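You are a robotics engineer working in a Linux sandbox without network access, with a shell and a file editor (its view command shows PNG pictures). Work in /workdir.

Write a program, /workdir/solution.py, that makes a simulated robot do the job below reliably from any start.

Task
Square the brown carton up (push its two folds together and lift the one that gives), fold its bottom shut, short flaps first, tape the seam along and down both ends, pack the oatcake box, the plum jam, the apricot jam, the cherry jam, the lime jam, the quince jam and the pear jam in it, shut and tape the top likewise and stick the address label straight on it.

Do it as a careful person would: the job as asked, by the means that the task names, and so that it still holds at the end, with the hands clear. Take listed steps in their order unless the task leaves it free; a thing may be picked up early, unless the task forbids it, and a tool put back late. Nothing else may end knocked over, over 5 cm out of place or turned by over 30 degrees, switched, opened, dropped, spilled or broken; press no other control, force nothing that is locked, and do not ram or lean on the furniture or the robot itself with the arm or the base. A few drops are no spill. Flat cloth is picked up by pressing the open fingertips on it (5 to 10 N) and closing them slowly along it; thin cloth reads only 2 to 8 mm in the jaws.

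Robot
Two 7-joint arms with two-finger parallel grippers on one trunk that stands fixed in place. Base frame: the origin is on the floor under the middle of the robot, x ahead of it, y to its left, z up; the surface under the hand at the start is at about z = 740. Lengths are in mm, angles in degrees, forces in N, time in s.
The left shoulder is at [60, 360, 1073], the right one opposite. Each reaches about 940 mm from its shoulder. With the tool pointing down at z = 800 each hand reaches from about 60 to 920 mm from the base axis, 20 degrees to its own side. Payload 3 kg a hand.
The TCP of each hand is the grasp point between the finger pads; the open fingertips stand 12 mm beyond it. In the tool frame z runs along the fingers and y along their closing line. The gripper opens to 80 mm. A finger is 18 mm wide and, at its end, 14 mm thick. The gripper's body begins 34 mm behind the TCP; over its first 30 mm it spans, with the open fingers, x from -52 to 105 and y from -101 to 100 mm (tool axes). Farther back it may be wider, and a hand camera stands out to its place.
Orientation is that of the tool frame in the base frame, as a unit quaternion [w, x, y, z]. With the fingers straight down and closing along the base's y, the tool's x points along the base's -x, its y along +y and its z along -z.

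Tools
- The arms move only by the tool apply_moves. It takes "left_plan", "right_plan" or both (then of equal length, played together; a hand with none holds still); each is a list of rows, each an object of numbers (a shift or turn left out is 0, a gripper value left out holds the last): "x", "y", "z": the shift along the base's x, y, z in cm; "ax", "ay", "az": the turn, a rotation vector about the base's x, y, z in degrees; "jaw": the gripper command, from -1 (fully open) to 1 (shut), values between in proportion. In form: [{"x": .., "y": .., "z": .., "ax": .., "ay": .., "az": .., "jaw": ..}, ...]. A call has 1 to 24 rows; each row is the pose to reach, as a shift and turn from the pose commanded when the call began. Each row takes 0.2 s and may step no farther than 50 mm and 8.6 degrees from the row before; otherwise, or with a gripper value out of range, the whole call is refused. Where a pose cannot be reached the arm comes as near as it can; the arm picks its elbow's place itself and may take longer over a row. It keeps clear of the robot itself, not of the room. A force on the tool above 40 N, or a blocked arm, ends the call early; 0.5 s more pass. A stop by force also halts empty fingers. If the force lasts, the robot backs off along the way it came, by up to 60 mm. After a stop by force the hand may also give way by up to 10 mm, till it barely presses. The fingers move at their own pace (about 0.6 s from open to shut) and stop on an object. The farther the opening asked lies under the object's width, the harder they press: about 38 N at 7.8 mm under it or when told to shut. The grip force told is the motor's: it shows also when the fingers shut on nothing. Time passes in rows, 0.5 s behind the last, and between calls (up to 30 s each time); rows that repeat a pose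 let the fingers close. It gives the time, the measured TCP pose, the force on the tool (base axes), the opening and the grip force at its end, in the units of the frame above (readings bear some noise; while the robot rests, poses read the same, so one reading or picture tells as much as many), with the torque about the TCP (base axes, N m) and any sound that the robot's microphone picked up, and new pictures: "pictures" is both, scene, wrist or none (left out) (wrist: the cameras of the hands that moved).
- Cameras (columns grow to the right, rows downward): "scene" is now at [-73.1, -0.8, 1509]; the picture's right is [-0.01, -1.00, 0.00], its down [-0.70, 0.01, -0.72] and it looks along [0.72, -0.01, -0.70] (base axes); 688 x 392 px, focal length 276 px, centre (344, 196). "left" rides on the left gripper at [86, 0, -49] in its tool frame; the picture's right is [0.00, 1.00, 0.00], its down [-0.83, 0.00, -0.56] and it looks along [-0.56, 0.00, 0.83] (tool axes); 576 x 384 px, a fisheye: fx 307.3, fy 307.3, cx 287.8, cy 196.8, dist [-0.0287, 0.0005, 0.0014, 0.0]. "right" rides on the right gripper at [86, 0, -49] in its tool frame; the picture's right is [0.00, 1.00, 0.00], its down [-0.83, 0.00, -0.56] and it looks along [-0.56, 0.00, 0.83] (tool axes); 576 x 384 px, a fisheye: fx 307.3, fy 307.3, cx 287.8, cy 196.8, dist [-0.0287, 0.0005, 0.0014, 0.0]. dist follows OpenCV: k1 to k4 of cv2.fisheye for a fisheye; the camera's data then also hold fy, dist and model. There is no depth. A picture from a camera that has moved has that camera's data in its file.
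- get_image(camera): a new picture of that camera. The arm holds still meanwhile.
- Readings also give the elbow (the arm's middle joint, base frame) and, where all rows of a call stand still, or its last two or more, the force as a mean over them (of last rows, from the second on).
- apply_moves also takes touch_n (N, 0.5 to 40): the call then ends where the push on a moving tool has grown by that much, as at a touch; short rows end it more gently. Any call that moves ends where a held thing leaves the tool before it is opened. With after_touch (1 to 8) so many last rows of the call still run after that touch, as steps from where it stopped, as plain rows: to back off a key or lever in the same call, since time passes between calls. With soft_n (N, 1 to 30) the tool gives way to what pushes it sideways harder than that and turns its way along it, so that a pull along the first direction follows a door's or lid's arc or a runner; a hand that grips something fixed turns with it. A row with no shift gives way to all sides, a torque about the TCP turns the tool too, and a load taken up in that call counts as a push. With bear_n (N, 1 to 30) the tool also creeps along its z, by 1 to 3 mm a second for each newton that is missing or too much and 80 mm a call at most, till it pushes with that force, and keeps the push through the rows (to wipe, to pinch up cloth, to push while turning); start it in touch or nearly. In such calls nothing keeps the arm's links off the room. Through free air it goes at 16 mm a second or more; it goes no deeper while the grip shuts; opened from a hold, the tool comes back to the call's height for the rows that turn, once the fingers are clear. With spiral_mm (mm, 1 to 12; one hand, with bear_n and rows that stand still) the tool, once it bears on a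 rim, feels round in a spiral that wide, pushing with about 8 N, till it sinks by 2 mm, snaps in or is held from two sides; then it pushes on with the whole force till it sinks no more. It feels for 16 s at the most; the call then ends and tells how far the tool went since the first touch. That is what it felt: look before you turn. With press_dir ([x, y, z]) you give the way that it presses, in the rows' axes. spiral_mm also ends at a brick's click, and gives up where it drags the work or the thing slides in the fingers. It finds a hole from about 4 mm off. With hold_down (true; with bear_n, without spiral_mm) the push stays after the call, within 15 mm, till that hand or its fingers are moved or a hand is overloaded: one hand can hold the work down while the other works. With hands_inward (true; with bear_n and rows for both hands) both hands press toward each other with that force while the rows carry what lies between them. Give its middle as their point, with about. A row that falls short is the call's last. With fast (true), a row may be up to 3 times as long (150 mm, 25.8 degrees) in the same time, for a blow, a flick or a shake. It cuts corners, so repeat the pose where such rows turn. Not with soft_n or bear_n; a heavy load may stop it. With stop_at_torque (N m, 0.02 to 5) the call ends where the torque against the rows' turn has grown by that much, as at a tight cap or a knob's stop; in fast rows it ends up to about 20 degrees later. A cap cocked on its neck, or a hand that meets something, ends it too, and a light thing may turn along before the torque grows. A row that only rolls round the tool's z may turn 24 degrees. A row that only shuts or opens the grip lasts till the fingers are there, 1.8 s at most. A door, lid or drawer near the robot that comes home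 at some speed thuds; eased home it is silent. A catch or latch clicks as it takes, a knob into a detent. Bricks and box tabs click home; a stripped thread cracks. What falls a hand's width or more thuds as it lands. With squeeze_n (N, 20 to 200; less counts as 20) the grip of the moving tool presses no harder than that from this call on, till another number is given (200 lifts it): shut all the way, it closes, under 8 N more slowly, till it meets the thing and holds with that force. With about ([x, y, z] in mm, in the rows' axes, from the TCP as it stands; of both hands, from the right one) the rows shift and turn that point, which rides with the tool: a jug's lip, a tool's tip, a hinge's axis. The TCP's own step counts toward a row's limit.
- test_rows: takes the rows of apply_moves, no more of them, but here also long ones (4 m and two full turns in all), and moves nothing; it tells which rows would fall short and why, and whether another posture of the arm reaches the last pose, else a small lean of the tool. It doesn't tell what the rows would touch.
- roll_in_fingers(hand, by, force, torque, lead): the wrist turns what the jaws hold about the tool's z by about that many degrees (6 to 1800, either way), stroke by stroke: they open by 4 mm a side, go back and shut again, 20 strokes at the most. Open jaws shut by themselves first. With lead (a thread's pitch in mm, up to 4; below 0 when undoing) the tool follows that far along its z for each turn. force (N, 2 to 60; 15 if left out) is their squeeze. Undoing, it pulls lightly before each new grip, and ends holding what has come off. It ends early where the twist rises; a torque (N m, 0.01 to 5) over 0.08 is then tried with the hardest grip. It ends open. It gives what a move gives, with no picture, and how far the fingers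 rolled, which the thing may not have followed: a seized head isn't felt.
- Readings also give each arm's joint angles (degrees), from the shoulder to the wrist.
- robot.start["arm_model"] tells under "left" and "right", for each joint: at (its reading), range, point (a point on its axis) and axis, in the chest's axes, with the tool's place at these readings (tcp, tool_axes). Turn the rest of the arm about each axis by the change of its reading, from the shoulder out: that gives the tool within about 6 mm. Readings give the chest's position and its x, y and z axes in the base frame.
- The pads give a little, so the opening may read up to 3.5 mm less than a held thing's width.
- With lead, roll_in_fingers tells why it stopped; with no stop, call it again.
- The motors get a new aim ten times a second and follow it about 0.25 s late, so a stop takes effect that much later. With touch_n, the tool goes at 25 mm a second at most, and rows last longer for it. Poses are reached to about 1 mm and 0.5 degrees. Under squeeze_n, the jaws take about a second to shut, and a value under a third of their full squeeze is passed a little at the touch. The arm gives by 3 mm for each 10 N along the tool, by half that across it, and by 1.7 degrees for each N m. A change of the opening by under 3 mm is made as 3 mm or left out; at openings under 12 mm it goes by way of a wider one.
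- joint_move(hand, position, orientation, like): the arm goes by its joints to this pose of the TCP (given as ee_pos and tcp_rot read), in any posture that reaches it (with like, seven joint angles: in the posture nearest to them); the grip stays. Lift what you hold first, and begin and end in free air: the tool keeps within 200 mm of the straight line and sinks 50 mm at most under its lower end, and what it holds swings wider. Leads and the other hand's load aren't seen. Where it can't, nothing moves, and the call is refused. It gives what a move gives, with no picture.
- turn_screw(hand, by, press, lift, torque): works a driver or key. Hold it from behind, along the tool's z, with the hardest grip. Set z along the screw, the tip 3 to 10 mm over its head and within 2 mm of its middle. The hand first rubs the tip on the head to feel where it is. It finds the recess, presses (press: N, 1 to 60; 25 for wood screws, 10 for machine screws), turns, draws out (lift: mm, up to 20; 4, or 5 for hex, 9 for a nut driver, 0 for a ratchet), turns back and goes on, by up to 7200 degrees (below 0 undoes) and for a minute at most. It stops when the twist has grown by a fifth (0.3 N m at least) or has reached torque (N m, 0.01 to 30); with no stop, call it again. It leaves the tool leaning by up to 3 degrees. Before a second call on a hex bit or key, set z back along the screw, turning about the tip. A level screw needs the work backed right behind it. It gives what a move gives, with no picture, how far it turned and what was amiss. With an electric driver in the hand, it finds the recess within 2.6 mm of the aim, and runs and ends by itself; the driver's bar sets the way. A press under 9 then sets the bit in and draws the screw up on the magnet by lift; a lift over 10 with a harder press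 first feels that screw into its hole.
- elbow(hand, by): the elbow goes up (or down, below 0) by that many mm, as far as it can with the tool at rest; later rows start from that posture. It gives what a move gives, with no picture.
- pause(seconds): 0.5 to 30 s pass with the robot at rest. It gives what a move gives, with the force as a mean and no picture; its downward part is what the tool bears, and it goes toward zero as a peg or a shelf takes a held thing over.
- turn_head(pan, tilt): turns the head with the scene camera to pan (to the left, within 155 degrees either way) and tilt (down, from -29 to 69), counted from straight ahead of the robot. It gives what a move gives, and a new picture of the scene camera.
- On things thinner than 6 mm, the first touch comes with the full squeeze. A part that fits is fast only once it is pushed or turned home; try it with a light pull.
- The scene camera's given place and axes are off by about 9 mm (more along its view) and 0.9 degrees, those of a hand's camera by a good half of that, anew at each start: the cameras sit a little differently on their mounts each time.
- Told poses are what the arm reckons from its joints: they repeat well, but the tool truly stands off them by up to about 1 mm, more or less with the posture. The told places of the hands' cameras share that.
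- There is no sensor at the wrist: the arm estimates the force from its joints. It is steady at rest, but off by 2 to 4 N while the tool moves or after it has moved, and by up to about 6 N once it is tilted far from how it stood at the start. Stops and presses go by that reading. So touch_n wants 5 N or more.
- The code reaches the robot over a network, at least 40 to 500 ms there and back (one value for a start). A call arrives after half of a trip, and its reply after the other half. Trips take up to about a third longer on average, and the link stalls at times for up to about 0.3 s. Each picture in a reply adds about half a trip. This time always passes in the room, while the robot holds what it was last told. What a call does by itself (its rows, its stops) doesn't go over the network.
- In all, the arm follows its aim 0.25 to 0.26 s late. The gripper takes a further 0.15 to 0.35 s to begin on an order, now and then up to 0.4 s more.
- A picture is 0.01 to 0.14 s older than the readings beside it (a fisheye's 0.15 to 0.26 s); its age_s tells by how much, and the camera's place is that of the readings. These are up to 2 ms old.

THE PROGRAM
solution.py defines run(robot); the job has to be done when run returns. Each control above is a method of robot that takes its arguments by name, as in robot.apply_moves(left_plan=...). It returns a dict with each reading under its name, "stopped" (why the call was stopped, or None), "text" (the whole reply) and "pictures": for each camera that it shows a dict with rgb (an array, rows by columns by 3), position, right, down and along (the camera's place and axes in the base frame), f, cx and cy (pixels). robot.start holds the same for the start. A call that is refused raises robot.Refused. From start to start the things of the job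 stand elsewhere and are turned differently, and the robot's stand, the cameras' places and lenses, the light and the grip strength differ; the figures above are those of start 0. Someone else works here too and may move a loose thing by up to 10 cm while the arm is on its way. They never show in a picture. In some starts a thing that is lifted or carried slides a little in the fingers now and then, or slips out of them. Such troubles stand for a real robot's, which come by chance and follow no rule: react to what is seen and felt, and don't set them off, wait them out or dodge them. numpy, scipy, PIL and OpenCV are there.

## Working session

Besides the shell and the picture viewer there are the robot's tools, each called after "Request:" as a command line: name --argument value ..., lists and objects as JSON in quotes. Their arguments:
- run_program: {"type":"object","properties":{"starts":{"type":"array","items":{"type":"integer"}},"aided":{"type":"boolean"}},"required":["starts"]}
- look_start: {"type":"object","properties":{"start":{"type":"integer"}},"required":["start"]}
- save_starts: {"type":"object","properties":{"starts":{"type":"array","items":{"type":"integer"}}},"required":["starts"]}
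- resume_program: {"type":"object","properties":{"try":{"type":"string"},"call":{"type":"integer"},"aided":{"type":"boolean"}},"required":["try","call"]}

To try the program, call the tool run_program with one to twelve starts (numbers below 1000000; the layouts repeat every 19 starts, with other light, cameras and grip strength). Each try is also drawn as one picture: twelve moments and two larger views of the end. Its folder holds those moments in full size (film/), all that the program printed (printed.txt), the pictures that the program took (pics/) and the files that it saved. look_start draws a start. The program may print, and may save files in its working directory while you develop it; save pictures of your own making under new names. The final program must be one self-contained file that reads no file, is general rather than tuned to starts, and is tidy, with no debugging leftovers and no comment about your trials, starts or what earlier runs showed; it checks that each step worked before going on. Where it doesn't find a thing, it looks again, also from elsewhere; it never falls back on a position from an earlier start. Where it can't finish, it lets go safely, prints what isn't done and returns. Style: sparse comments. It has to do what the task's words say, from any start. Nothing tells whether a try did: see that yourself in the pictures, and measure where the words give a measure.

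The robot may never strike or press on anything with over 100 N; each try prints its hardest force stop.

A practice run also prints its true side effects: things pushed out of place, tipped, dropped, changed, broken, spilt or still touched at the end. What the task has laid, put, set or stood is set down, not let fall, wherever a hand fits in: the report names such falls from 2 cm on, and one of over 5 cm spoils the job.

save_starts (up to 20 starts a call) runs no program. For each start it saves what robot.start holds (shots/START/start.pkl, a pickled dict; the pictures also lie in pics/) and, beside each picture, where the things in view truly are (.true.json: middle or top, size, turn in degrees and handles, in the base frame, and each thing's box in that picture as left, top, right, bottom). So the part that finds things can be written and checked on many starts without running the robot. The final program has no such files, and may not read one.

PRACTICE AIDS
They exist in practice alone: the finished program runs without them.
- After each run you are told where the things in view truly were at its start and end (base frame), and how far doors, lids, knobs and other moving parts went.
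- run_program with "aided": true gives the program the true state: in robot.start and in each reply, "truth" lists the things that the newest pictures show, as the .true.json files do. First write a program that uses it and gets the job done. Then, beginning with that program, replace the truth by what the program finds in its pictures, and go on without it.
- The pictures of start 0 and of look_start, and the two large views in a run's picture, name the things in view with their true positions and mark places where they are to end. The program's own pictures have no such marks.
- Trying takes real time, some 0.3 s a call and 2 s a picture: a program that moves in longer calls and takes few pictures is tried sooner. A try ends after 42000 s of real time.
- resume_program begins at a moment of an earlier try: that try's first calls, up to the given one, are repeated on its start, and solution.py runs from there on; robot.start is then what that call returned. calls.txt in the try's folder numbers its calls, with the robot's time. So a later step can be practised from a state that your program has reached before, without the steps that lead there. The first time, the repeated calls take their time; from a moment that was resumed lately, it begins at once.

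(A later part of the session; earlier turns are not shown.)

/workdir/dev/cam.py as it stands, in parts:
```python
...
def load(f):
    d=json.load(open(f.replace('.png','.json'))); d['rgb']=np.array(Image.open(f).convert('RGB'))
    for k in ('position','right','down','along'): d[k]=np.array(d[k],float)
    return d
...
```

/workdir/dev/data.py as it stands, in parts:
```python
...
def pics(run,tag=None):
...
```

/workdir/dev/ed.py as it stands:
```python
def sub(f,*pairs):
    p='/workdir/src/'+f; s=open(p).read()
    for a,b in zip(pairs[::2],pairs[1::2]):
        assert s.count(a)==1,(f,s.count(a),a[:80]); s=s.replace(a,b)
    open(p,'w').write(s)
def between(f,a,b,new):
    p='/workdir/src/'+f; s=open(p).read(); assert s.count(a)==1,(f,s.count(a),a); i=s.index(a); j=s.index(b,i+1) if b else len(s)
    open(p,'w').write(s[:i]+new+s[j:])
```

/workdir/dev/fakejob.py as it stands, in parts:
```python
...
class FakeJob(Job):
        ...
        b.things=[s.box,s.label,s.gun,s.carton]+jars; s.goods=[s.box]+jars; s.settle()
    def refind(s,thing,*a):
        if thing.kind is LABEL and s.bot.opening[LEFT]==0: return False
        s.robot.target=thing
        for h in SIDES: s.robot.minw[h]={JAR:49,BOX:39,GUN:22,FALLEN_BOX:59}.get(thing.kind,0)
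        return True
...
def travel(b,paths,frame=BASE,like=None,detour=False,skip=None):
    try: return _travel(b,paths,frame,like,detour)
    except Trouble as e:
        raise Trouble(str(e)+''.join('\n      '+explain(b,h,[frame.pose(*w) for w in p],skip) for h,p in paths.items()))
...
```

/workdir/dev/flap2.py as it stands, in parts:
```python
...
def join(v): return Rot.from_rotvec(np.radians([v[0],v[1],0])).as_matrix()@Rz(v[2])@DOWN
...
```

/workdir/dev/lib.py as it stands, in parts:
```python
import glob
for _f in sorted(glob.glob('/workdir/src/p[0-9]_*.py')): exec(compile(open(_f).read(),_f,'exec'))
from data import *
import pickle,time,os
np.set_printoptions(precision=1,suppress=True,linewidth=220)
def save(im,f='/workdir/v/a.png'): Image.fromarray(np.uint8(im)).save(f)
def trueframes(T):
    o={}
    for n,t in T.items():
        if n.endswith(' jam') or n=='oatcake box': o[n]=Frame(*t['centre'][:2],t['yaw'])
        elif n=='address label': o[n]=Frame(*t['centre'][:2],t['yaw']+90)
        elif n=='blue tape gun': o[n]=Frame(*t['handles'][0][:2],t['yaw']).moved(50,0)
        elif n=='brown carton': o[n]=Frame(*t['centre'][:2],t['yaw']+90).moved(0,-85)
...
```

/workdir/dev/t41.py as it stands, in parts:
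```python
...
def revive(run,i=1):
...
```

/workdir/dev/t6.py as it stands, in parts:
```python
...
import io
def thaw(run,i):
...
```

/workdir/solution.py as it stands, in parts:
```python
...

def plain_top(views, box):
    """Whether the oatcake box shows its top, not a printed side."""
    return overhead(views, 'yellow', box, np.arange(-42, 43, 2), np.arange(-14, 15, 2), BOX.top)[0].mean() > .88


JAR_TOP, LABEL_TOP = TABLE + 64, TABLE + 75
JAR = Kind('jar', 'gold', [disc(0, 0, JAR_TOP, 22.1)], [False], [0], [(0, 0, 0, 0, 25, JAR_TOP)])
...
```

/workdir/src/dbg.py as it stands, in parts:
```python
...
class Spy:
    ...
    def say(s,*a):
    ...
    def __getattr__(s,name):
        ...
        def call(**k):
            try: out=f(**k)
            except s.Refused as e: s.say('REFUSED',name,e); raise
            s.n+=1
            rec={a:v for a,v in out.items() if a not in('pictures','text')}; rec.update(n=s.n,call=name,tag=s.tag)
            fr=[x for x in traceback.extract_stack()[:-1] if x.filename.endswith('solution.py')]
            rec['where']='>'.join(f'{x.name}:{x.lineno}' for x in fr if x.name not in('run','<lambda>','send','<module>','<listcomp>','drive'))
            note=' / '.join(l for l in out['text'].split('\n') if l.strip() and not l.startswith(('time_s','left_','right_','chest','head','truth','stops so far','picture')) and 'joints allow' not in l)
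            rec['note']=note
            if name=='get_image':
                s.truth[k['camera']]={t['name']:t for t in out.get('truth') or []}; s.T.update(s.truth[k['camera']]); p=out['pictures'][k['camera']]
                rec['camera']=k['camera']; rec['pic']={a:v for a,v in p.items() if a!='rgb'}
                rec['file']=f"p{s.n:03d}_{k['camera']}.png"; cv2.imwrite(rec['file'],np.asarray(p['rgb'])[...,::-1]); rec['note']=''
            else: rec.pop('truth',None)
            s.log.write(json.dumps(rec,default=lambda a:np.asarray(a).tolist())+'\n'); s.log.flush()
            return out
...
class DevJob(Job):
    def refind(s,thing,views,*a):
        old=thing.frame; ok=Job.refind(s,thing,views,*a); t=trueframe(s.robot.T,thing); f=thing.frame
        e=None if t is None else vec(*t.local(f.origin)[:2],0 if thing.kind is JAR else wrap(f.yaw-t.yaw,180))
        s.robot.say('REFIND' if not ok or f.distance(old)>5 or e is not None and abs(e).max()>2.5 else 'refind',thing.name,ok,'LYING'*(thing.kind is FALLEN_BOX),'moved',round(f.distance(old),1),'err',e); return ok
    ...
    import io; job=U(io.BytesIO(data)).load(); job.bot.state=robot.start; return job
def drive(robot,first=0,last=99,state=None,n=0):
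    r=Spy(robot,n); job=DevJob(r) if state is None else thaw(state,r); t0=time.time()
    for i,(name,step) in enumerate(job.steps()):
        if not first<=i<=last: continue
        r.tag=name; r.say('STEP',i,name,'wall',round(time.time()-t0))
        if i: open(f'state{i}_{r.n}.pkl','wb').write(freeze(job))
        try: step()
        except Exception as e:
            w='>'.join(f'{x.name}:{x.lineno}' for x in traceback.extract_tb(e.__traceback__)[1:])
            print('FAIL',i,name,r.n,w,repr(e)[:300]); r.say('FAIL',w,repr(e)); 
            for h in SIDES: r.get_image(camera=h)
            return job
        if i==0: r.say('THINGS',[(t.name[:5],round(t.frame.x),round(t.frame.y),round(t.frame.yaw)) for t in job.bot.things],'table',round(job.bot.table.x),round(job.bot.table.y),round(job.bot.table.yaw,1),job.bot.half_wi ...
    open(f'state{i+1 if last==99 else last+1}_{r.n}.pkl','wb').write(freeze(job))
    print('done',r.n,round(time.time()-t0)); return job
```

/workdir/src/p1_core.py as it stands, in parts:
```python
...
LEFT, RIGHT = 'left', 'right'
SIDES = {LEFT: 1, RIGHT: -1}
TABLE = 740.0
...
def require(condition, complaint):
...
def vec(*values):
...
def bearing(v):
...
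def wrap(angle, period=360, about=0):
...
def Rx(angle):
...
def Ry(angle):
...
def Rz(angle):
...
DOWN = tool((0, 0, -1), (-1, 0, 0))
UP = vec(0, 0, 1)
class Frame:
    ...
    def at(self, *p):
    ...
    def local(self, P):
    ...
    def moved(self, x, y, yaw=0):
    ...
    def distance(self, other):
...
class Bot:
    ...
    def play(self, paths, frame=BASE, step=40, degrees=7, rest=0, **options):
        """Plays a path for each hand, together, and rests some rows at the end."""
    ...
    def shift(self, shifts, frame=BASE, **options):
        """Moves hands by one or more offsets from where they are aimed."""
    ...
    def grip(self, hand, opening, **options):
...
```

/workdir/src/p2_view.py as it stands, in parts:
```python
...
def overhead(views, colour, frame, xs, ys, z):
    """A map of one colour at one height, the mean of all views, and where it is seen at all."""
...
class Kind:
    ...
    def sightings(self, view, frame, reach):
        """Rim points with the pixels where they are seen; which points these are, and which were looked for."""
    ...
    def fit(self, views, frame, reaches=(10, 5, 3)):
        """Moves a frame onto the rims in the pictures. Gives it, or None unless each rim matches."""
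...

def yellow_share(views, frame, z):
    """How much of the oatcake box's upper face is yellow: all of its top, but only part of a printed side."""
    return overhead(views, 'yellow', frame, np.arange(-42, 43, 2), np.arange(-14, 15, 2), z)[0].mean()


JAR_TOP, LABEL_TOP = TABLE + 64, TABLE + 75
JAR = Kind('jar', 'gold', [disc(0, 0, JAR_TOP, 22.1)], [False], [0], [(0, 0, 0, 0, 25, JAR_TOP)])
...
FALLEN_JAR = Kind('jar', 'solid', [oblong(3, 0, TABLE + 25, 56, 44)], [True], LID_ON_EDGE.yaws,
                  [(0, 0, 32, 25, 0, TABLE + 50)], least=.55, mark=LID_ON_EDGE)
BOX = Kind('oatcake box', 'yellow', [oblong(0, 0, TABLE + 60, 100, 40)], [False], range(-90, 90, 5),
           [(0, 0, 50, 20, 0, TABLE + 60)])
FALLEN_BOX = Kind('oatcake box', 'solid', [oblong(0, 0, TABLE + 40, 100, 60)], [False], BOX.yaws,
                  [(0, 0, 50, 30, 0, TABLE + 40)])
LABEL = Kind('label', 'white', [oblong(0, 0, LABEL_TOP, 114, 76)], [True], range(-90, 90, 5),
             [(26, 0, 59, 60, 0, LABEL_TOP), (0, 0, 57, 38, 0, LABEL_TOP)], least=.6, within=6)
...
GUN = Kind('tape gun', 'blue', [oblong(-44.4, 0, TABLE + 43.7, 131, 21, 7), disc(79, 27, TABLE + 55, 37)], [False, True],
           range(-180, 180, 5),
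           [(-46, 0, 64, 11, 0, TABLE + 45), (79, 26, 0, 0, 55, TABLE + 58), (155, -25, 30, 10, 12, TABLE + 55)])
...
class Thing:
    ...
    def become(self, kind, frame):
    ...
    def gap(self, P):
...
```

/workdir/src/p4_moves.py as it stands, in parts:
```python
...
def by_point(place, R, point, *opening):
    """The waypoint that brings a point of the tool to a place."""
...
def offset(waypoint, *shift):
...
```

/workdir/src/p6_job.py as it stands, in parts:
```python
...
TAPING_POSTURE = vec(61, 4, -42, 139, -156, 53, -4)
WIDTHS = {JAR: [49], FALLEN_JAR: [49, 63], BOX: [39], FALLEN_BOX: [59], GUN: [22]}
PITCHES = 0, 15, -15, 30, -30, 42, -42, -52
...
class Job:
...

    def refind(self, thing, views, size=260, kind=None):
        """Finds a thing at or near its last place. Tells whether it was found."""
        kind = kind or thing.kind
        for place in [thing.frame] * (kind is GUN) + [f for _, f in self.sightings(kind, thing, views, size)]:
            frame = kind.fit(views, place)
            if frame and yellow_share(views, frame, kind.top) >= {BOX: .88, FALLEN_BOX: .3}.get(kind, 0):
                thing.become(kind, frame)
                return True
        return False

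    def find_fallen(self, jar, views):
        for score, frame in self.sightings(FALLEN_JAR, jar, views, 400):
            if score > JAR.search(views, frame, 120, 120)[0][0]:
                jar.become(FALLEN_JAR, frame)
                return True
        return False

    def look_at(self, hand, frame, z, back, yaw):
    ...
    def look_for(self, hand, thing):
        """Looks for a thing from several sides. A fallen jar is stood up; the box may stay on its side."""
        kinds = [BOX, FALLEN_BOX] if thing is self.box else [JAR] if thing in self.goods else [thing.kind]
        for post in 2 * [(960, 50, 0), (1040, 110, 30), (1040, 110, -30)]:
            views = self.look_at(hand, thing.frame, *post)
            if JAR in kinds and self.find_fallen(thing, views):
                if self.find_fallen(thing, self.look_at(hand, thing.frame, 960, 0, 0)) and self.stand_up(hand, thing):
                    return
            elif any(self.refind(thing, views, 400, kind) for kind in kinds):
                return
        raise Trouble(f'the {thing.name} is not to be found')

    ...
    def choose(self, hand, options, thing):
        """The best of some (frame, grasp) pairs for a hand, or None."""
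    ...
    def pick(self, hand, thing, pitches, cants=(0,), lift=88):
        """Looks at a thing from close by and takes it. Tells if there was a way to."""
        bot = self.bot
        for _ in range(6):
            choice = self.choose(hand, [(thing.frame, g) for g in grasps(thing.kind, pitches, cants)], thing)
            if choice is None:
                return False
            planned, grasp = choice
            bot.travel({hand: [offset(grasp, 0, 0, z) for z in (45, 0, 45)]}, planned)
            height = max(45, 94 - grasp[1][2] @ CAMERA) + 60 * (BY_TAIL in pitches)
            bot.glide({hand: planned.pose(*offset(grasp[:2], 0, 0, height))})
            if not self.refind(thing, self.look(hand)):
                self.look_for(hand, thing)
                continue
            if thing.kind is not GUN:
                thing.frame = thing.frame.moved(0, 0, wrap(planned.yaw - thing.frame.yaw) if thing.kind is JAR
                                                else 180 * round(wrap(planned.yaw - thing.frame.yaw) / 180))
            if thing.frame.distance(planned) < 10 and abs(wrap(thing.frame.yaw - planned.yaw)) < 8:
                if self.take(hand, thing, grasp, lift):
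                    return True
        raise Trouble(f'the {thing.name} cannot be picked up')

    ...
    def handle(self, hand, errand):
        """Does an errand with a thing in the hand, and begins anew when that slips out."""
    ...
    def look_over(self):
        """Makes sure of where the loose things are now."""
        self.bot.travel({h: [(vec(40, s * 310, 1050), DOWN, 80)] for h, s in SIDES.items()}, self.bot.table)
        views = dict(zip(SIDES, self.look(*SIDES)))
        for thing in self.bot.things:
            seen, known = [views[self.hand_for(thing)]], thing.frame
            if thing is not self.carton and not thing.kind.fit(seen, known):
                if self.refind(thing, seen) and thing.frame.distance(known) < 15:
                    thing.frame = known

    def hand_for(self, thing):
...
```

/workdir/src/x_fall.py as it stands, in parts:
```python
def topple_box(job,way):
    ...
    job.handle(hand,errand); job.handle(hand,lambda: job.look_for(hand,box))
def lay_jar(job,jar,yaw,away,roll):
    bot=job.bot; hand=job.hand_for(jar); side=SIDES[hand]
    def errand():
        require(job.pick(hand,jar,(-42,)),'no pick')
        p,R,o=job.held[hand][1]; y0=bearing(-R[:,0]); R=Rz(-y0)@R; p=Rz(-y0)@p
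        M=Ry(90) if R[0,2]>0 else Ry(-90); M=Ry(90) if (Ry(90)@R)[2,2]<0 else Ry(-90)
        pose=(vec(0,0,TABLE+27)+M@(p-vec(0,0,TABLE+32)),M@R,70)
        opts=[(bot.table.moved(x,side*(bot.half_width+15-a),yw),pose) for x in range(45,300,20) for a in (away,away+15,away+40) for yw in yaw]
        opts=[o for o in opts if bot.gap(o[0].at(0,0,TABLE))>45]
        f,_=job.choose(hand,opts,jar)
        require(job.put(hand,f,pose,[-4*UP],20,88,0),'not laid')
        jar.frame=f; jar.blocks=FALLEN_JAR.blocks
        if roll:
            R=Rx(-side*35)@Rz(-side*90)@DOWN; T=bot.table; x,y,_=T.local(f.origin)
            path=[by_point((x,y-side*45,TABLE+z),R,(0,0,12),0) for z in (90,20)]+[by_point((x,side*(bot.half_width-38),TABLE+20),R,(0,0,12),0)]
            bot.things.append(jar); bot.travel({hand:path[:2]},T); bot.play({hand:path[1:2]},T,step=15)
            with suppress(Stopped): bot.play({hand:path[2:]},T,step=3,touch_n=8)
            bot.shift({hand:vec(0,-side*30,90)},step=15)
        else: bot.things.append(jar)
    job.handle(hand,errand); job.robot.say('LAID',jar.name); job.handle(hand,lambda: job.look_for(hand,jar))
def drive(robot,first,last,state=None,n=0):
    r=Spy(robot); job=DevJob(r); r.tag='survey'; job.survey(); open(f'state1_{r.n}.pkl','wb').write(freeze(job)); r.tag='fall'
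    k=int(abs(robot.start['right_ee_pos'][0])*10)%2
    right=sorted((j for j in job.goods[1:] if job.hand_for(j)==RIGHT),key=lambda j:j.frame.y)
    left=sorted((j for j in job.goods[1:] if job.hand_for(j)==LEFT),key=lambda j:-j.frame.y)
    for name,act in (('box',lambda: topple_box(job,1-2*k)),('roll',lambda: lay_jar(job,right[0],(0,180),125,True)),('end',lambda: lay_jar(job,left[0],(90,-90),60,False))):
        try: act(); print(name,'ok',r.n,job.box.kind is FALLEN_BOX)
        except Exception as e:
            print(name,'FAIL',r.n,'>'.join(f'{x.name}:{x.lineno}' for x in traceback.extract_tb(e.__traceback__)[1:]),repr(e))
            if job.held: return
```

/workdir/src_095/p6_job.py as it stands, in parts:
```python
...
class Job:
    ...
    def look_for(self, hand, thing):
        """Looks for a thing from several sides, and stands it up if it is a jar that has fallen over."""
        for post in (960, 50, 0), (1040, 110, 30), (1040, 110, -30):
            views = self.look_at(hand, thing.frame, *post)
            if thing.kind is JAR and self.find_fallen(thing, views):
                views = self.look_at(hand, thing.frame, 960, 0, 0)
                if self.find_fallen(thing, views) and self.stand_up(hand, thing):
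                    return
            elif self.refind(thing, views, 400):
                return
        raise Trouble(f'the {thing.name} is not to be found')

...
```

```bash
cd /workdir/dev; cat > e.py <<'E'
from ed import *
between('p2_view.py','def yellow_share','JAR_TOP, LABEL','''def plain_top(views, box):
    """Whether the oatcake box shows its top, not a printed side."""
    return overhead(views, 'yellow', box, np.arange(-42, 43, 2), np.arange(-14, 15, 2), BOX.top)[0].mean() > .88


''')
between('p6_job.py','    def refind(self','    def find_fallen','''    def refind(self, thing, views, size=260, kinds=None):
        """Finds a thing at or near its last place. Tells whether it was found."""
        for kind in kinds or LOOKS.get(thing.kind, [thing.kind]):
            for place in [thing.frame] * (kind is GUN) + [f for _, f in self.sightings(kind, thing, views, size)]:
                frame = kind.fit(views, place)
                if frame and (kind is not BOX or plain_top(views, frame)):
                    thing.become(kind, frame)
                    return True
        return False

''')
sub('p6_job.py',"        kinds = [BOX, FALLEN_BOX] if thing is self.box else [JAR] if thing in self.goods else [thing.kind]\n","",
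"if JAR in kinds and self.find_fallen","if thing.kind in (JAR, FALLEN_JAR) and self.find_fallen",
"elif any(self.refind(thing, views, 400, kind) for kind in kinds):","elif self.refind(thing, views, 400):",
"WIDTHS = {","LOOKS = {BOX: [BOX, FALLEN_BOX], FALLEN_BOX: [BOX, FALLEN_BOX], FALLEN_JAR: [JAR]}\nWIDTHS = {",
"self.refind(thing, seen) and","self.refind(thing, seen, kinds=[thing.kind]) and",
"            planned, grasp = choice\n","            kind, (planned, grasp) = thing.kind, choice\n",
"            if thing.frame.distance(planned) < 10 and abs(wrap(thing.frame.yaw - planned.yaw)) < 8:","            if thing.kind is kind and thing.frame.distance(planned) < 10 and abs(wrap(thing.frame.yaw - planned.yaw)) < 8:")
sub('dbg.py',"def refind(s,thing,views,*a):","def refind(s,thing,views,*a,**k):","ok=Job.refind(s,thing,views,*a)","ok=Job.refind(s,thing,views,*a,**k)")
between('x_fall.py','def lay_jar','def drive','''def lay_jar(job,jar,yaws,away,roll):
    bot=job.bot; hand=job.hand_for(jar); side=SIDES[hand]
    def errand():
        require(job.pick(hand,jar,(-30,)),'no pick')
        p,R,o=job.held[hand][1]; y0=bearing(-R[:,0]); R=Rz(-y0)@R; p=Rz(-y0)@p
        M=Ry(48*np.sign(R[0,2]))
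        pose=(vec(0,0,TABLE+21)+M@(p-vec(0,0,TABLE)),M@R,76); d=0 if R[0,2]>0 else 180
        opts=[(bot.table.moved(x,side*(bot.half_width+15-a),yw+d),pose) for x in range(45,260,20) for a in (away,away+10,away+20) for yw in yaws]
        opts=[o for o in opts if min(bot.gap(o[0].at(k*np.sign(R[0,2]),0,TABLE)) for k in (0,50))>30 and bot.table.local(o[0].at(90*np.sign(R[0,2]),0,0))[0]>30]
        f,_=job.choose(hand,opts,jar)
        bot.travel({hand:[offset(pose[:2],0,0,z) for z in (60,0,60)]},f); bot.play({hand:[pose[:2]]},f,step=12)
        with suppress(Trouble): bot.grip(hand,80)
        bot.shift({hand:UP*90},step=20)
        del job.held[hand]; bot.load[hand]=np.zeros((0,3)); f=f.moved(55*np.sign(R[0,2]),0); jar.frame=f; bot.things.append(jar)
        if roll:
            R=Rx(side*35)@Rz(side*90)@DOWN; T=bot.table; x,y,_=T.local(f.origin)
            path=[by_point((x,y-side*50,TABLE+z),R,(0,0,12),0) for z in (90,20)]+[by_point((x,side*(bot.half_width-45),TABLE+20),R,(0,0,12),0)]
            bot.travel({hand:path[:2]},T); bot.play({hand:path[1:2]},T,step=15)
            with suppress(Stopped): bot.play({hand:path[2:]},T,step=3,touch_n=8)
            bot.shift({hand:vec(0,-side*30,90)},step=15)
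    job.handle(hand,errand); job.robot.say('LAID',jar.name); job.handle(hand,lambda: job.look_for(hand,jar)); job.look_at(hand,jar.frame,960,50,0); print(job.robot.T[jar.name]['centre'],jar.frame.origin)
''')
sub('x_fall.py',"(('box',lambda: topple_box(job,1-2*k)),('roll'","(('roll'","lay_jar(job,left[0],(90,-90),60,False)","lay_jar(job,left[0],(90,),110,False)")
E
python3 e.py; sed -i 's/def refind(s,thing,\*a):/def refind(s,thing,*a,**k):/' fakejob.py; cd ../src; EXTRA=x_fall.py ./go.sh 0 0 99; cd ../dev; cat > t63.py <<'E'
from t41 import *
exec(open('/workdir/src/x_fall.py').read())
for run in sys.argv[1:]:
    job=revive(run); job.robot.say=lambda *a:None; job.look_for=lambda *a:None; job.robot.T={j.name:{'centre':0} for j in job.goods}
    right=sorted((j for j in job.goods[1:] if job.hand_for(j)==RIGHT),key=lambda j:j.frame.y)
    left=sorted((j for j in job.goods[1:] if job.hand_for(j)==LEFT),key=lambda j:-j.frame.y)
    for act in (lambda: lay_jar(job,right[0],(0,180),125,True),lambda: lay_jar(job,left[0],(90,),110,False)):
        try: act()
        except Exception as e: print(run,'FAIL','>'.join(f'{x.name}:{x.lineno}' for x in traceback.extract_tb(e.__traceback__)[1:]),repr(e)[:200]); job.held={}
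    print(job.robot.warn[:5])
E
OMP_NUM_THREADS=1 python3 t63.py 096_start57 096_start58 096_start60 096_start61 096_start56
```

```text
0 [ 715. -495.    0.]
096_start57 FAIL <lambda>:7>lay_jar:36>handle:291>errand:25 TypeError('cannot unpack non-iterable NoneType object')
['near pear jam 2 right ', 'near pear jam -9 right ', 'near tape gun 1 right ', 'near pear jam -9 right ', 'near tape gun 2 right ']
0 [ 715. -495.    0.]
096_start58 FAIL <lambda>:7>lay_jar:36>handle:291>errand:25 TypeError('cannot unpack non-iterable NoneType object')
['near pear jam 2 right ', 'near pear jam -12 right ', 'near tape gun 0 right ', 'near pear jam -12 right ', 'near tape gun 1 right ']
0 [ 720. -485.    0.]
096_start60 FAIL <lambda>:7>lay_jar:36>handle:291>errand:25 TypeError('cannot unpack non-iterable NoneType object')
['near tape gun 1 right ', 'near tape gun 0 right ', 'near tape gun 0 right ', 'near tape gun 0 right ', 'near tape gun 0 right ']
0 [ 620. -455.    0.]
096_start61 FAIL <lambda>:7>lay_jar:36>handle:291>errand:25 TypeError('cannot unpack non-iterable NoneType object')
['near tape gun 2 right ', 'near tape gun 2 right ', 'near tape gun 2 right ', 'near tape gun 2 right ', 'near tape gun 2 right ']
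0 [ 595. -505.    0.]
096_start56 FAIL <lambda>:7>lay_jar:36>handle:291>errand:25 TypeError('cannot unpack non-iterable NoneType object')
['near tape gun 2 right ', 'near tape gun 2 right ', 'near tape gun 2 right ', 'near tape gun 2 right ', 'near tape gun 2 right ']
```

```bash
cd /workdir/dev; cat > e.py <<'E'
from ed import *
sub('x_fall.py',"R=Rx(side*35)@Rz(side*90)@DOWN","R=Rx(side*6)@Rz(side*90)@DOWN","for z in (90,20)]","for z in (90,28)]","TABLE+20),R","TABLE+28),R","(90,),110,False","(90,),140,False","for a in (away,away+10,away+20)","for a in (away,away+10,away+20,away+40)")
E
python3 e.py; sed -i 's/(90,),110/(90,),140/' t63.py; cd ../src; EXTRA=x_fall.py ./go.sh 0 0 99; cd ../dev; OMP_NUM_THREADS=1 python3 t63.py 096_start57 096_start58 096_start60 096_start61 096_start56
```

```text
0 [ 715. -495.    0.]
096_start57 FAIL <lambda>:7>lay_jar:36>handle:291>errand:25 TypeError('cannot unpack non-iterable NoneType object')
[]
0 [ 715. -495.    0.]
096_start58 FAIL <lambda>:7>lay_jar:36>handle:291>errand:25 TypeError('cannot unpack non-iterable NoneType object')
[]
0 [ 720. -465.    0.]
096_start60 FAIL <lambda>:7>lay_jar:36>handle:291>errand:25 TypeError('cannot unpack non-iterable NoneType object')
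[]
0 [ 620. -455.    0.]
096_start61 FAIL <lambda>:7>lay_jar:36>handle:291>errand:25 TypeError('cannot unpack non-iterable NoneType object')
[]
0 [ 595. -505.    0.]
096_start56 FAIL <lambda>:7>lay_jar:36>handle:291>errand:25 TypeError('cannot unpack non-iterable NoneType object')
[]
```

```bash
cd /workdir/dev; cat > e.py <<'E'
from ed import *
sub('x_fall.py',",('end',lambda: lay_jar(job,left[0],(90,),140,False))):",",('roll2',lambda: lay_jar(job,left[0],(0,180,30,150),125,True))):")
E
python3 e.py; cd ../src; EXTRA=x_fall.py ./go.sh 0 0 99
```

```text
(no output)
```

Request:
run_program --starts '[57,60,61]' --aided true

```text
start 57: the program ran to its end; ended at 205 s after 97 calls; force stops 0; side effects: none; picture: runs/097_start57/film.png
truly, at the start (base frame, mm): oatcake box middle [719.0, 250.0, 770.0], turned 57.0 degrees; brown carton inside top [675.0, 70.0, 828.0], turned -90.0 degrees; plum jam middle [765.0, 368.0, 772.0], turned 77.0 degrees; apricot jam middle [563.0, 234.0, 772.0], turned 22.0 degrees; cherry jam middle [625.0, 432.0, 772.0], turned -41.0 degrees; lime jam middle [599.0, -341.0, 772.0], turned 100.0 degrees; quince jam middle [593.0, -466.0, 772.0], turned -20.0 degrees; pear jam middle [690.0, -287.0, 772.0], turned -75.0 degrees; address label middle [845.0, 295.0, 815.0], turned -90.0 degrees; brown carton back bottom flap middle [626.0, -100.0, 752.0], turned to 0.0 degrees (shut 90.0, open 0.0); brown carton back wall middle [720.0, -100.0, 752.0], turned to 178.0 degrees (shut 90.0, open 0.0); brown carton left bottom flap middle [630.0, 105.0, 749.0], turned to 0.0 degrees (shut 90.0, open 0.0); brown carton front bottom flap middle [626.0, 70.0, 742.0], turned to 0.0 degrees (shut 90.0, open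 0.0); brown carton back top flap middle [814.0, -100.0, 752.0], turned to 0.0 degrees (shut 90.0, open 0.0); brown carton left wall middle [720.0, 105.0, 749.0], turned to 2.0 degrees (shut 90.0, open 0.0)
truly, at the end (base frame, mm): brown carton middle [720.0, 70.0, 742.0], turned -90.0 degrees; oatcake box middle [719.0, 250.0, 770.0], turned 57.0 degrees; brown carton inside top [675.0, 70.0, 828.0], turned -90.0 degrees; plum jam middle [765.0, 368.0, 772.0], turned 77.0 degrees; apricot jam middle [563.0, 234.0, 772.0], turned 22.0 degrees; cherry jam middle [738.0, 571.0, 765.0], turned 91.0 degrees; lime jam middle [599.0, -341.0, 772.0], turned 100.0 degrees; quince jam middle [738.0, -603.0, 764.0], turned 89.0 degrees; pear jam middle [690.0, -287.0, 772.0], turned -75.0 degrees; address label middle [845.0, 295.0, 815.0], turned -90.0 degrees; brown carton left bottom flap middle [630.0, 105.0, 749.0], turned to 0.0 degrees (shut 90.0, open 0.0); brown carton left wall middle [720.0, 105.0, 749.0], turned to 2.0 degrees (shut 90.0, open 0.0); brown carton front bottom flap middle [626.0, 70.0, 742.0], turned to 0.0 degrees (shut 90.0, open 0.0); label feeder middle [871.0, 295.0, 777.0], turned -90.0 degrees; brown carton left top flap middle [810.0, 105.0, 749.0], turned to 0.0 degrees (shut 90.0, open 0.0); blue tape gun middle [834.0, -371.0, 769.0], turned 10.0 degrees
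truly, parts that move: brown carton back bottom flap turns from 90 (shut) to 0 (open) degrees: 0 at the start, 0 to 0 on the way, 0 at the end; brown carton back wall turns from 90 (shut) to 0 (open) degrees: 178 at the start, 178 to 178 on the way, 178 at the end; brown carton left bottom flap turns from 90 (shut) to 0 (open) degrees: 0 at the start, 0 to 0 on the way, 0 at the end; brown carton front bottom flap turns from 90 (shut) to 0 (open) degrees: 0 at the start, 0 to 0 on the way, 0 at the end; brown carton back top flap turns from 90 (shut) to 0 (open) degrees: 0 at the start, 0 to 0 on the way, 0 at the end; brown carton left wall turns from 90 (shut) to 0 (open) degrees: 2 at the start, 2 to 2 on the way, 2 at the end; brown carton right bottom flap turns from 90 (shut) to 0 (open) degrees: -0 at the start, -0 to -0 on the way, -0 at the end; brown carton left top flap turns from 90 (shut) to 0 (open) degrees: 0 at the start, 0 to 0 on the way, 0 at the end
roll FAIL 58 <lambda>:2034>lay_jar:2028>handle:1436><lambda>:2028>look_for:1294 Trouble('the quince jam is not to be found')
[738.0, 571.0, 765.0] [680.7 282.2   0. ]
roll2 ok 97 False

start 60: the program ran to its end; ended at 147 s after 80 calls; force stops 0; side effects: none; picture: runs/097_start60/film.png
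truly, at the start (base frame, mm): brown carton middle [689.0, 77.0, 742.0], turned -90.0 degrees; oatcake box middle [792.0, 326.0, 770.0], turned 31.0 degrees; brown carton inside top [644.0, 77.0, 828.0], turned -90.0 degrees; plum jam middle [791.0, 431.0, 772.0], turned -152.0 degrees; apricot jam middle [599.0, 344.0, 772.0], turned -104.0 degrees; cherry jam middle [680.0, 261.0, 772.0], turned 135.0 degrees; lime jam middle [598.0, -289.0, 772.0], turned -91.0 degrees; quince jam middle [630.0, -396.0, 772.0], turned -7.0 degrees; pear jam middle [684.0, -254.0, 772.0], turned -79.0 degrees; address label middle [940.0, 268.0, 815.0], turned -81.0 degrees; brown carton back bottom flap middle [595.0, -93.0, 752.0], turned to 0.0 degrees (shut 90.0, open 0.0); brown carton back wall middle [689.0, -93.0, 752.0], turned to 178.0 degrees (shut 90.0, open 0.0); brown carton left bottom flap middle [598.0, 112.0, 749.0], turned to 0.0 degrees (shut 90.0, open 0.0); brown carton left wall middle [688.0, 112.0, 749.0], turned to 2.0 degrees (shut 90.0, open 0.0); brown carton back top flap middle [783.0, -92.0, 752.0], turned to 0.0 degrees (shut 90.0, open 0.0); brown carton front bottom flap middle [595.0, 77.0, 742.0], turned to 0.0 degrees (shut 90.0, open 0.0)
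truly, at the end (base frame, mm): brown carton middle [689.0, 77.0, 742.0], turned -90.0 degrees; oatcake box middle [792.0, 326.0, 770.0], turned 31.0 degrees; brown carton inside top [644.0, 77.0, 828.0], turned -90.0 degrees; plum jam middle [742.0, 576.0, 765.0], turned -90.0 degrees; apricot jam middle [599.0, 344.0, 772.0], turned -104.0 degrees; cherry jam middle [680.0, 261.0, 772.0], turned 135.0 degrees; lime jam middle [598.0, -289.0, 772.0], turned -91.0 degrees; quince jam middle [727.0, -605.0, 765.0], turned 90.0 degrees; pear jam middle [684.0, -254.0, 772.0], turned -79.0 degrees; address label middle [940.0, 268.0, 815.0], turned -81.0 degrees; blue tape gun middle [862.0, -355.0, 769.0], turned -1.0 degrees; brown carton right top flap middle [779.0, -128.0, 745.0], turned to -0.0 degrees (shut 90.0, open 0.0); brown carton right wall middle [689.0, -128.0, 745.0], turned to 2.0 degrees (shut 90.0, open 0.0); brown carton back top flap middle [783.0, -92.0, 752.0], turned to 0.0 degrees (shut 90.0, open 0.0); label feeder middle [966.0, 272.0, 777.0], turned -81.0 degrees; brown carton back wall middle [689.0, -93.0, 752.0], turned to 178.0 degrees (shut 90.0, open 0.0)
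truly, parts that move: brown carton back bottom flap turns from 90 (shut) to 0 (open) degrees: 0 at the start, 0 to 0 on the way, 0 at the end; brown carton back wall turns from 90 (shut) to 0 (open) degrees: 178 at the start, 178 to 178 on the way, 178 at the end; brown carton left bottom flap turns from 90 (shut) to 0 (open) degrees: 0 at the start, 0 to 0 on the way, 0 at the end; brown carton left wall turns from 90 (shut) to 0 (open) degrees: 2 at the start, 2 to 2 on the way, 2 at the end; brown carton back top flap turns from 90 (shut) to 0 (open) degrees: 0 at the start, 0 to 0 on the way, 0 at the end; brown carton front bottom flap turns from 90 (shut) to 0 (open) degrees: 0 at the start, 0 to 0 on the way, 0 at the end; brown carton left top flap turns from 90 (shut) to 0 (open) degrees: 0 at the start, 0 to 0 on the way, 0 at the end; brown carton right bottom flap turns from 90 (shut) to 0 (open) degrees: -0 at the start, -0 to -0 on the way, -0 at the end
[727.0, -605.0, 765.0] [ 830.2 -338.1    0. ]
roll ok 53 False
[742.0, 576.0, 765.0] [767.1 366.5   0. ]
roll2 ok 80 False

start 61: the program ran to its end; ended at 179 s after 87 calls; force stops 0; side effects: none; picture: runs/097_start61/film.png
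truly, at the start (base frame, mm): oatcake box middle [758.0, 281.0, 770.0], turned -168.0 degrees; brown carton inside top [675.0, 120.0, 828.0], turned -90.0 degrees; plum jam middle [640.0, 406.0, 772.0], turned 178.0 degrees; apricot jam middle [551.0, 381.0, 772.0], turned 174.0 degrees; cherry jam middle [608.0, 544.0, 772.0], turned 68.0 degrees; lime jam middle [584.0, -194.0, 772.0], turned 36.0 degrees; quince jam middle [609.0, -327.0, 772.0], turned -90.0 degrees; pear jam middle [786.0, -193.0, 772.0], turned -55.0 degrees; address label middle [825.0, 399.0, 815.0], turned -84.0 degrees; brown carton right bottom flap middle [630.0, -85.0, 745.0], turned to -0.0 degrees (shut 90.0, open 0.0); brown carton back bottom flap middle [626.0, -50.0, 752.0], turned to 0.0 degrees (shut 90.0, open 0.0); brown carton left bottom flap middle [630.0, 155.0, 749.0], turned to 0.0 degrees (shut 90.0, open 0.0); brown carton back wall middle [720.0, -50.0, 752.0], turned to 178.0 degrees (shut 90.0, open 0.0); brown carton front bottom flap middle [626.0, 120.0, 742.0], turned to 0.0 degrees (shut 90.0, open 0.0); brown carton back top flap middle [814.0, -50.0, 752.0], turned to 0.0 degrees (shut 90.0, open 0.0); brown carton left wall middle [720.0, 155.0, 749.0], turned to 2.0 degrees (shut 90.0, open 0.0)
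truly, at the end (base frame, mm): brown carton middle [720.0, 120.0, 742.0], turned -90.0 degrees; oatcake box middle [758.0, 281.0, 770.0], turned -168.0 degrees; brown carton inside top [675.0, 120.0, 828.0], turned -90.0 degrees; plum jam middle [640.0, 406.0, 772.0], turned 178.0 degrees; apricot jam middle [551.0, 381.0, 772.0], turned 174.0 degrees; cherry jam middle [672.0, 623.0, 765.0], turned -87.0 degrees; lime jam middle [584.0, -194.0, 772.0], turned 36.0 degrees; quince jam middle [660.0, -555.0, 765.0], turned -90.0 degrees; pear jam middle [786.0, -193.0, 772.0], turned -55.0 degrees; address label middle [825.0, 399.0, 815.0], turned -84.0 degrees; blue tape gun middle [846.0, -352.0, 769.0], turned 14.0 degrees; brown carton right wall middle [720.0, -85.0, 745.0], turned to 2.0 degrees (shut 90.0, open 0.0); brown carton back wall middle [720.0, -50.0, 752.0], turned to 178.0 degrees (shut 90.0, open 0.0); brown carton right bottom flap middle [630.0, -85.0, 745.0], turned to -0.0 degrees (shut 90.0, open 0.0); brown carton back top flap middle [814.0, -50.0, 752.0], turned to 0.0 degrees (shut 90.0, open 0.0); brown carton back bottom flap middle [626.0, -50.0, 752.0], turned to 0.0 degrees (shut 90.0, open 0.0)
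truly, parts that move: brown carton right bottom flap turns from 90 (shut) to 0 (open) degrees: -0 at the start, -0 to -0 on the way, -0 at the end; brown carton back bottom flap turns from 90 (shut) to 0 (open) degrees: 0 at the start, 0 to 0 on the way, 0 at the end; brown carton left bottom flap turns from 90 (shut) to 0 (open) degrees: 0 at the start, 0 to 0 on the way, 0 at the end; brown carton back wall turns from 90 (shut) to 0 (open) degrees: 178 at the start, 178 to 178 on the way, 178 at the end; brown carton front bottom flap turns from 90 (shut) to 0 (open) degrees: 0 at the start, 0 to 0 on the way, 0 at the end; brown carton back top flap turns from 90 (shut) to 0 (open) degrees: 0 at the start, 0 to 0 on the way, 0 at the end; brown carton left wall turns from 90 (shut) to 0 (open) degrees: 2 at the start, 2 to 2 on the way, 2 at the end; brown carton left top flap turns from 90 (shut) to 0 (open) degrees: 0 at the start, 0 to 0 on the way, 0 at the end
[660.0, -555.0, 765.0] [ 811.7 -325.4    0. ]
roll ok 49 False
roll2 FAIL 87 <lambda>:2034>lay_jar:2028>handle:1436><lambda>:2028>look_for:1294 Trouble('the cherry jam is not to be found')
```

```bash
cd /workdir/dev; python3 lg.py 097 "FALLEN|LAID|REFIND" | cut -c1-170; python3 - <<'E'
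from t6 import *
ims=[]
for run in '097_start57','097_start60','097_start61':
    L=[r['n'] for r in log(run) if r['call']=='say' and 'LAID' in r['text']]
    P=pics(run); job=thaw(run,1)
    for n in L:
        p=[p for p in P if p['rec']['n']>n][0]; ims.append(p['rgb'])
save(np.vstack([np.hstack(ims[:3]),np.hstack(ims[3:6])]))
E
```

```text
== 097_start57
40 LAID quince jam
43 FALLEN quince jam False (745, -495, 180) true [738.0, -603.0, 764.0] scores [0.46, 0.22]
43 REFIND quince jam False  moved 0.0 err [108.1  -5.1   0. ]
46 FALLEN quince jam False (745, -495, 180) true [738.0, -603.0, 764.0] scores [0.46, 0.3]
46 REFIND quince jam False  moved 0.0 err [108.1  -5.1   0. ]
49 FALLEN quince jam False (745, -495, 180) true [738.0, -603.0, 764.0] scores [0.48, 0.17]
49 REFIND quince jam False  moved 0.0 err [108.1  -5.1   0. ]
52 FALLEN quince jam False (745, -495, 180) true [738.0, -603.0, 764.0] scores [0.47, 0.25]
52 REFIND quince jam False  moved 0.0 err [108.1  -5.1   0. ]
55 FALLEN quince jam False (745, -495, 180) true [738.0, -603.0, 764.0] scores [0.46, 0.25]
55 REFIND quince jam False  moved 0.0 err [108.1  -5.1   0. ]
58 FALLEN quince jam False (745, -495, 180) true [738.0, -603.0, 764.0] scores [0.49, 0.15]
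58 REFIND quince jam False  moved 0.0 err [108.1  -5.1   0. ]
85 LAID cherry jam
88 FALLEN cherry jam False (745, 475, 180) true [738.0, 571.0, 765.0] scores [0.6, 0.22]
88 REFIND cherry jam False  moved 0.0 err [-96.1  -5.3   0. ]
91 FALLEN cherry jam False (745, 475, 180) true [738.0, 571.0, 765.0] scores [0.57, 0.31]
91 REFIND cherry jam False  moved 0.0 err [-96.1  -5.3   0. ]
94 FALLEN cherry jam False (745, 475, 180) true [738.0, 571.0, 765.0] scores [0.6, 0.2]
94 REFIND cherry jam True  moved 203.2 err [-287.8   62.3    0. ]
== 097_start60
23 REFIND quince jam False  moved 0.0 err [29.7 65.4  0. ]
26 FALLEN quince jam False (629, -397, 0) true [594.0, -460.0, 772.0] scores [0.7, 0.3]
26 REFIND quince jam True  moved 73.2 err [-0.5 -1.3  0. ]
44 LAID quince jam
47 FALLEN quince jam False (720, -465, 360) true [727.0, -605.0, 765.0] scores [0.0, 0.0]
47 REFIND quince jam False  moved 0.0 err [140.   7.   0.]
50 FALLEN quince jam False (720, -465, 360) true [727.0, -605.0, 765.0] scores [0.0, 0.0]
50 REFIND quince jam True  moved 168.1 err [ 266.9 -103.2    0. ]
74 LAID plum jam
77 FALLEN plum jam False (750, 435, 180) true [742.0, 576.0, 765.0] scores [0.57, 0.39]
77 REFIND plum jam True  moved 70.6 err [209.5  25.1   0. ]
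== 097_start61
40 LAID quince jam
43 FALLEN quince jam False (670, -410, 180) true [660.0, -555.0, 765.0] scores [0.0, 0.0]
43 REFIND quince jam False  moved 0.0 err [-145.   10.    0.]
46 FALLEN quince jam False (670, -410, 180) true [660.0, -555.0, 765.0] scores [0.0, 0.0]
46 REFIND quince jam True  moved 165.0 err [-229.6  151.7    0. ]
69 LAID cherry jam
72 FALLEN cherry jam False (683, 512, 210) true [672.0, 623.0, 765.0] scores [0.76, 0.6]
72 REFIND cherry jam False  moved 0.0 err [110.9   4.8   0. ]
75 FALLEN cherry jam False (683, 512, 210) true [672.0, 623.0, 765.0] scores [0.75, 0.63]
75 REFIND cherry jam False  moved 0.0 err [110.9   4.8   0. ]
78 FALLEN cherry jam False (683, 512, 210) true [672.0, 623.0, 765.0] scores [0.73, 0.68]
78 REFIND cherry jam False  moved 0.0 err [110.9   4.8   0. ]
81 FALLEN cherry jam False (683, 512, 210) true [672.0, 623.0, 765.0] scores [0.76, 0.63]
81 REFIND cherry jam False  moved 0.0 err [110.9   4.8   0. ]
84 FALLEN cherry jam False (683, 512, 210) true [672.0, 623.0, 765.0] scores [0.75, 0.63]
84 REFIND cherry jam False  moved 0.0 err [110.9   4.8   0. ]
87 FALLEN cherry jam False (683, 512, 210) true [672.0, 623.0, 765.0] scores [0.74, 0.68]
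87 REFIND cherry jam False  moved 0.0 err [110.9   4.8   0. ]
```

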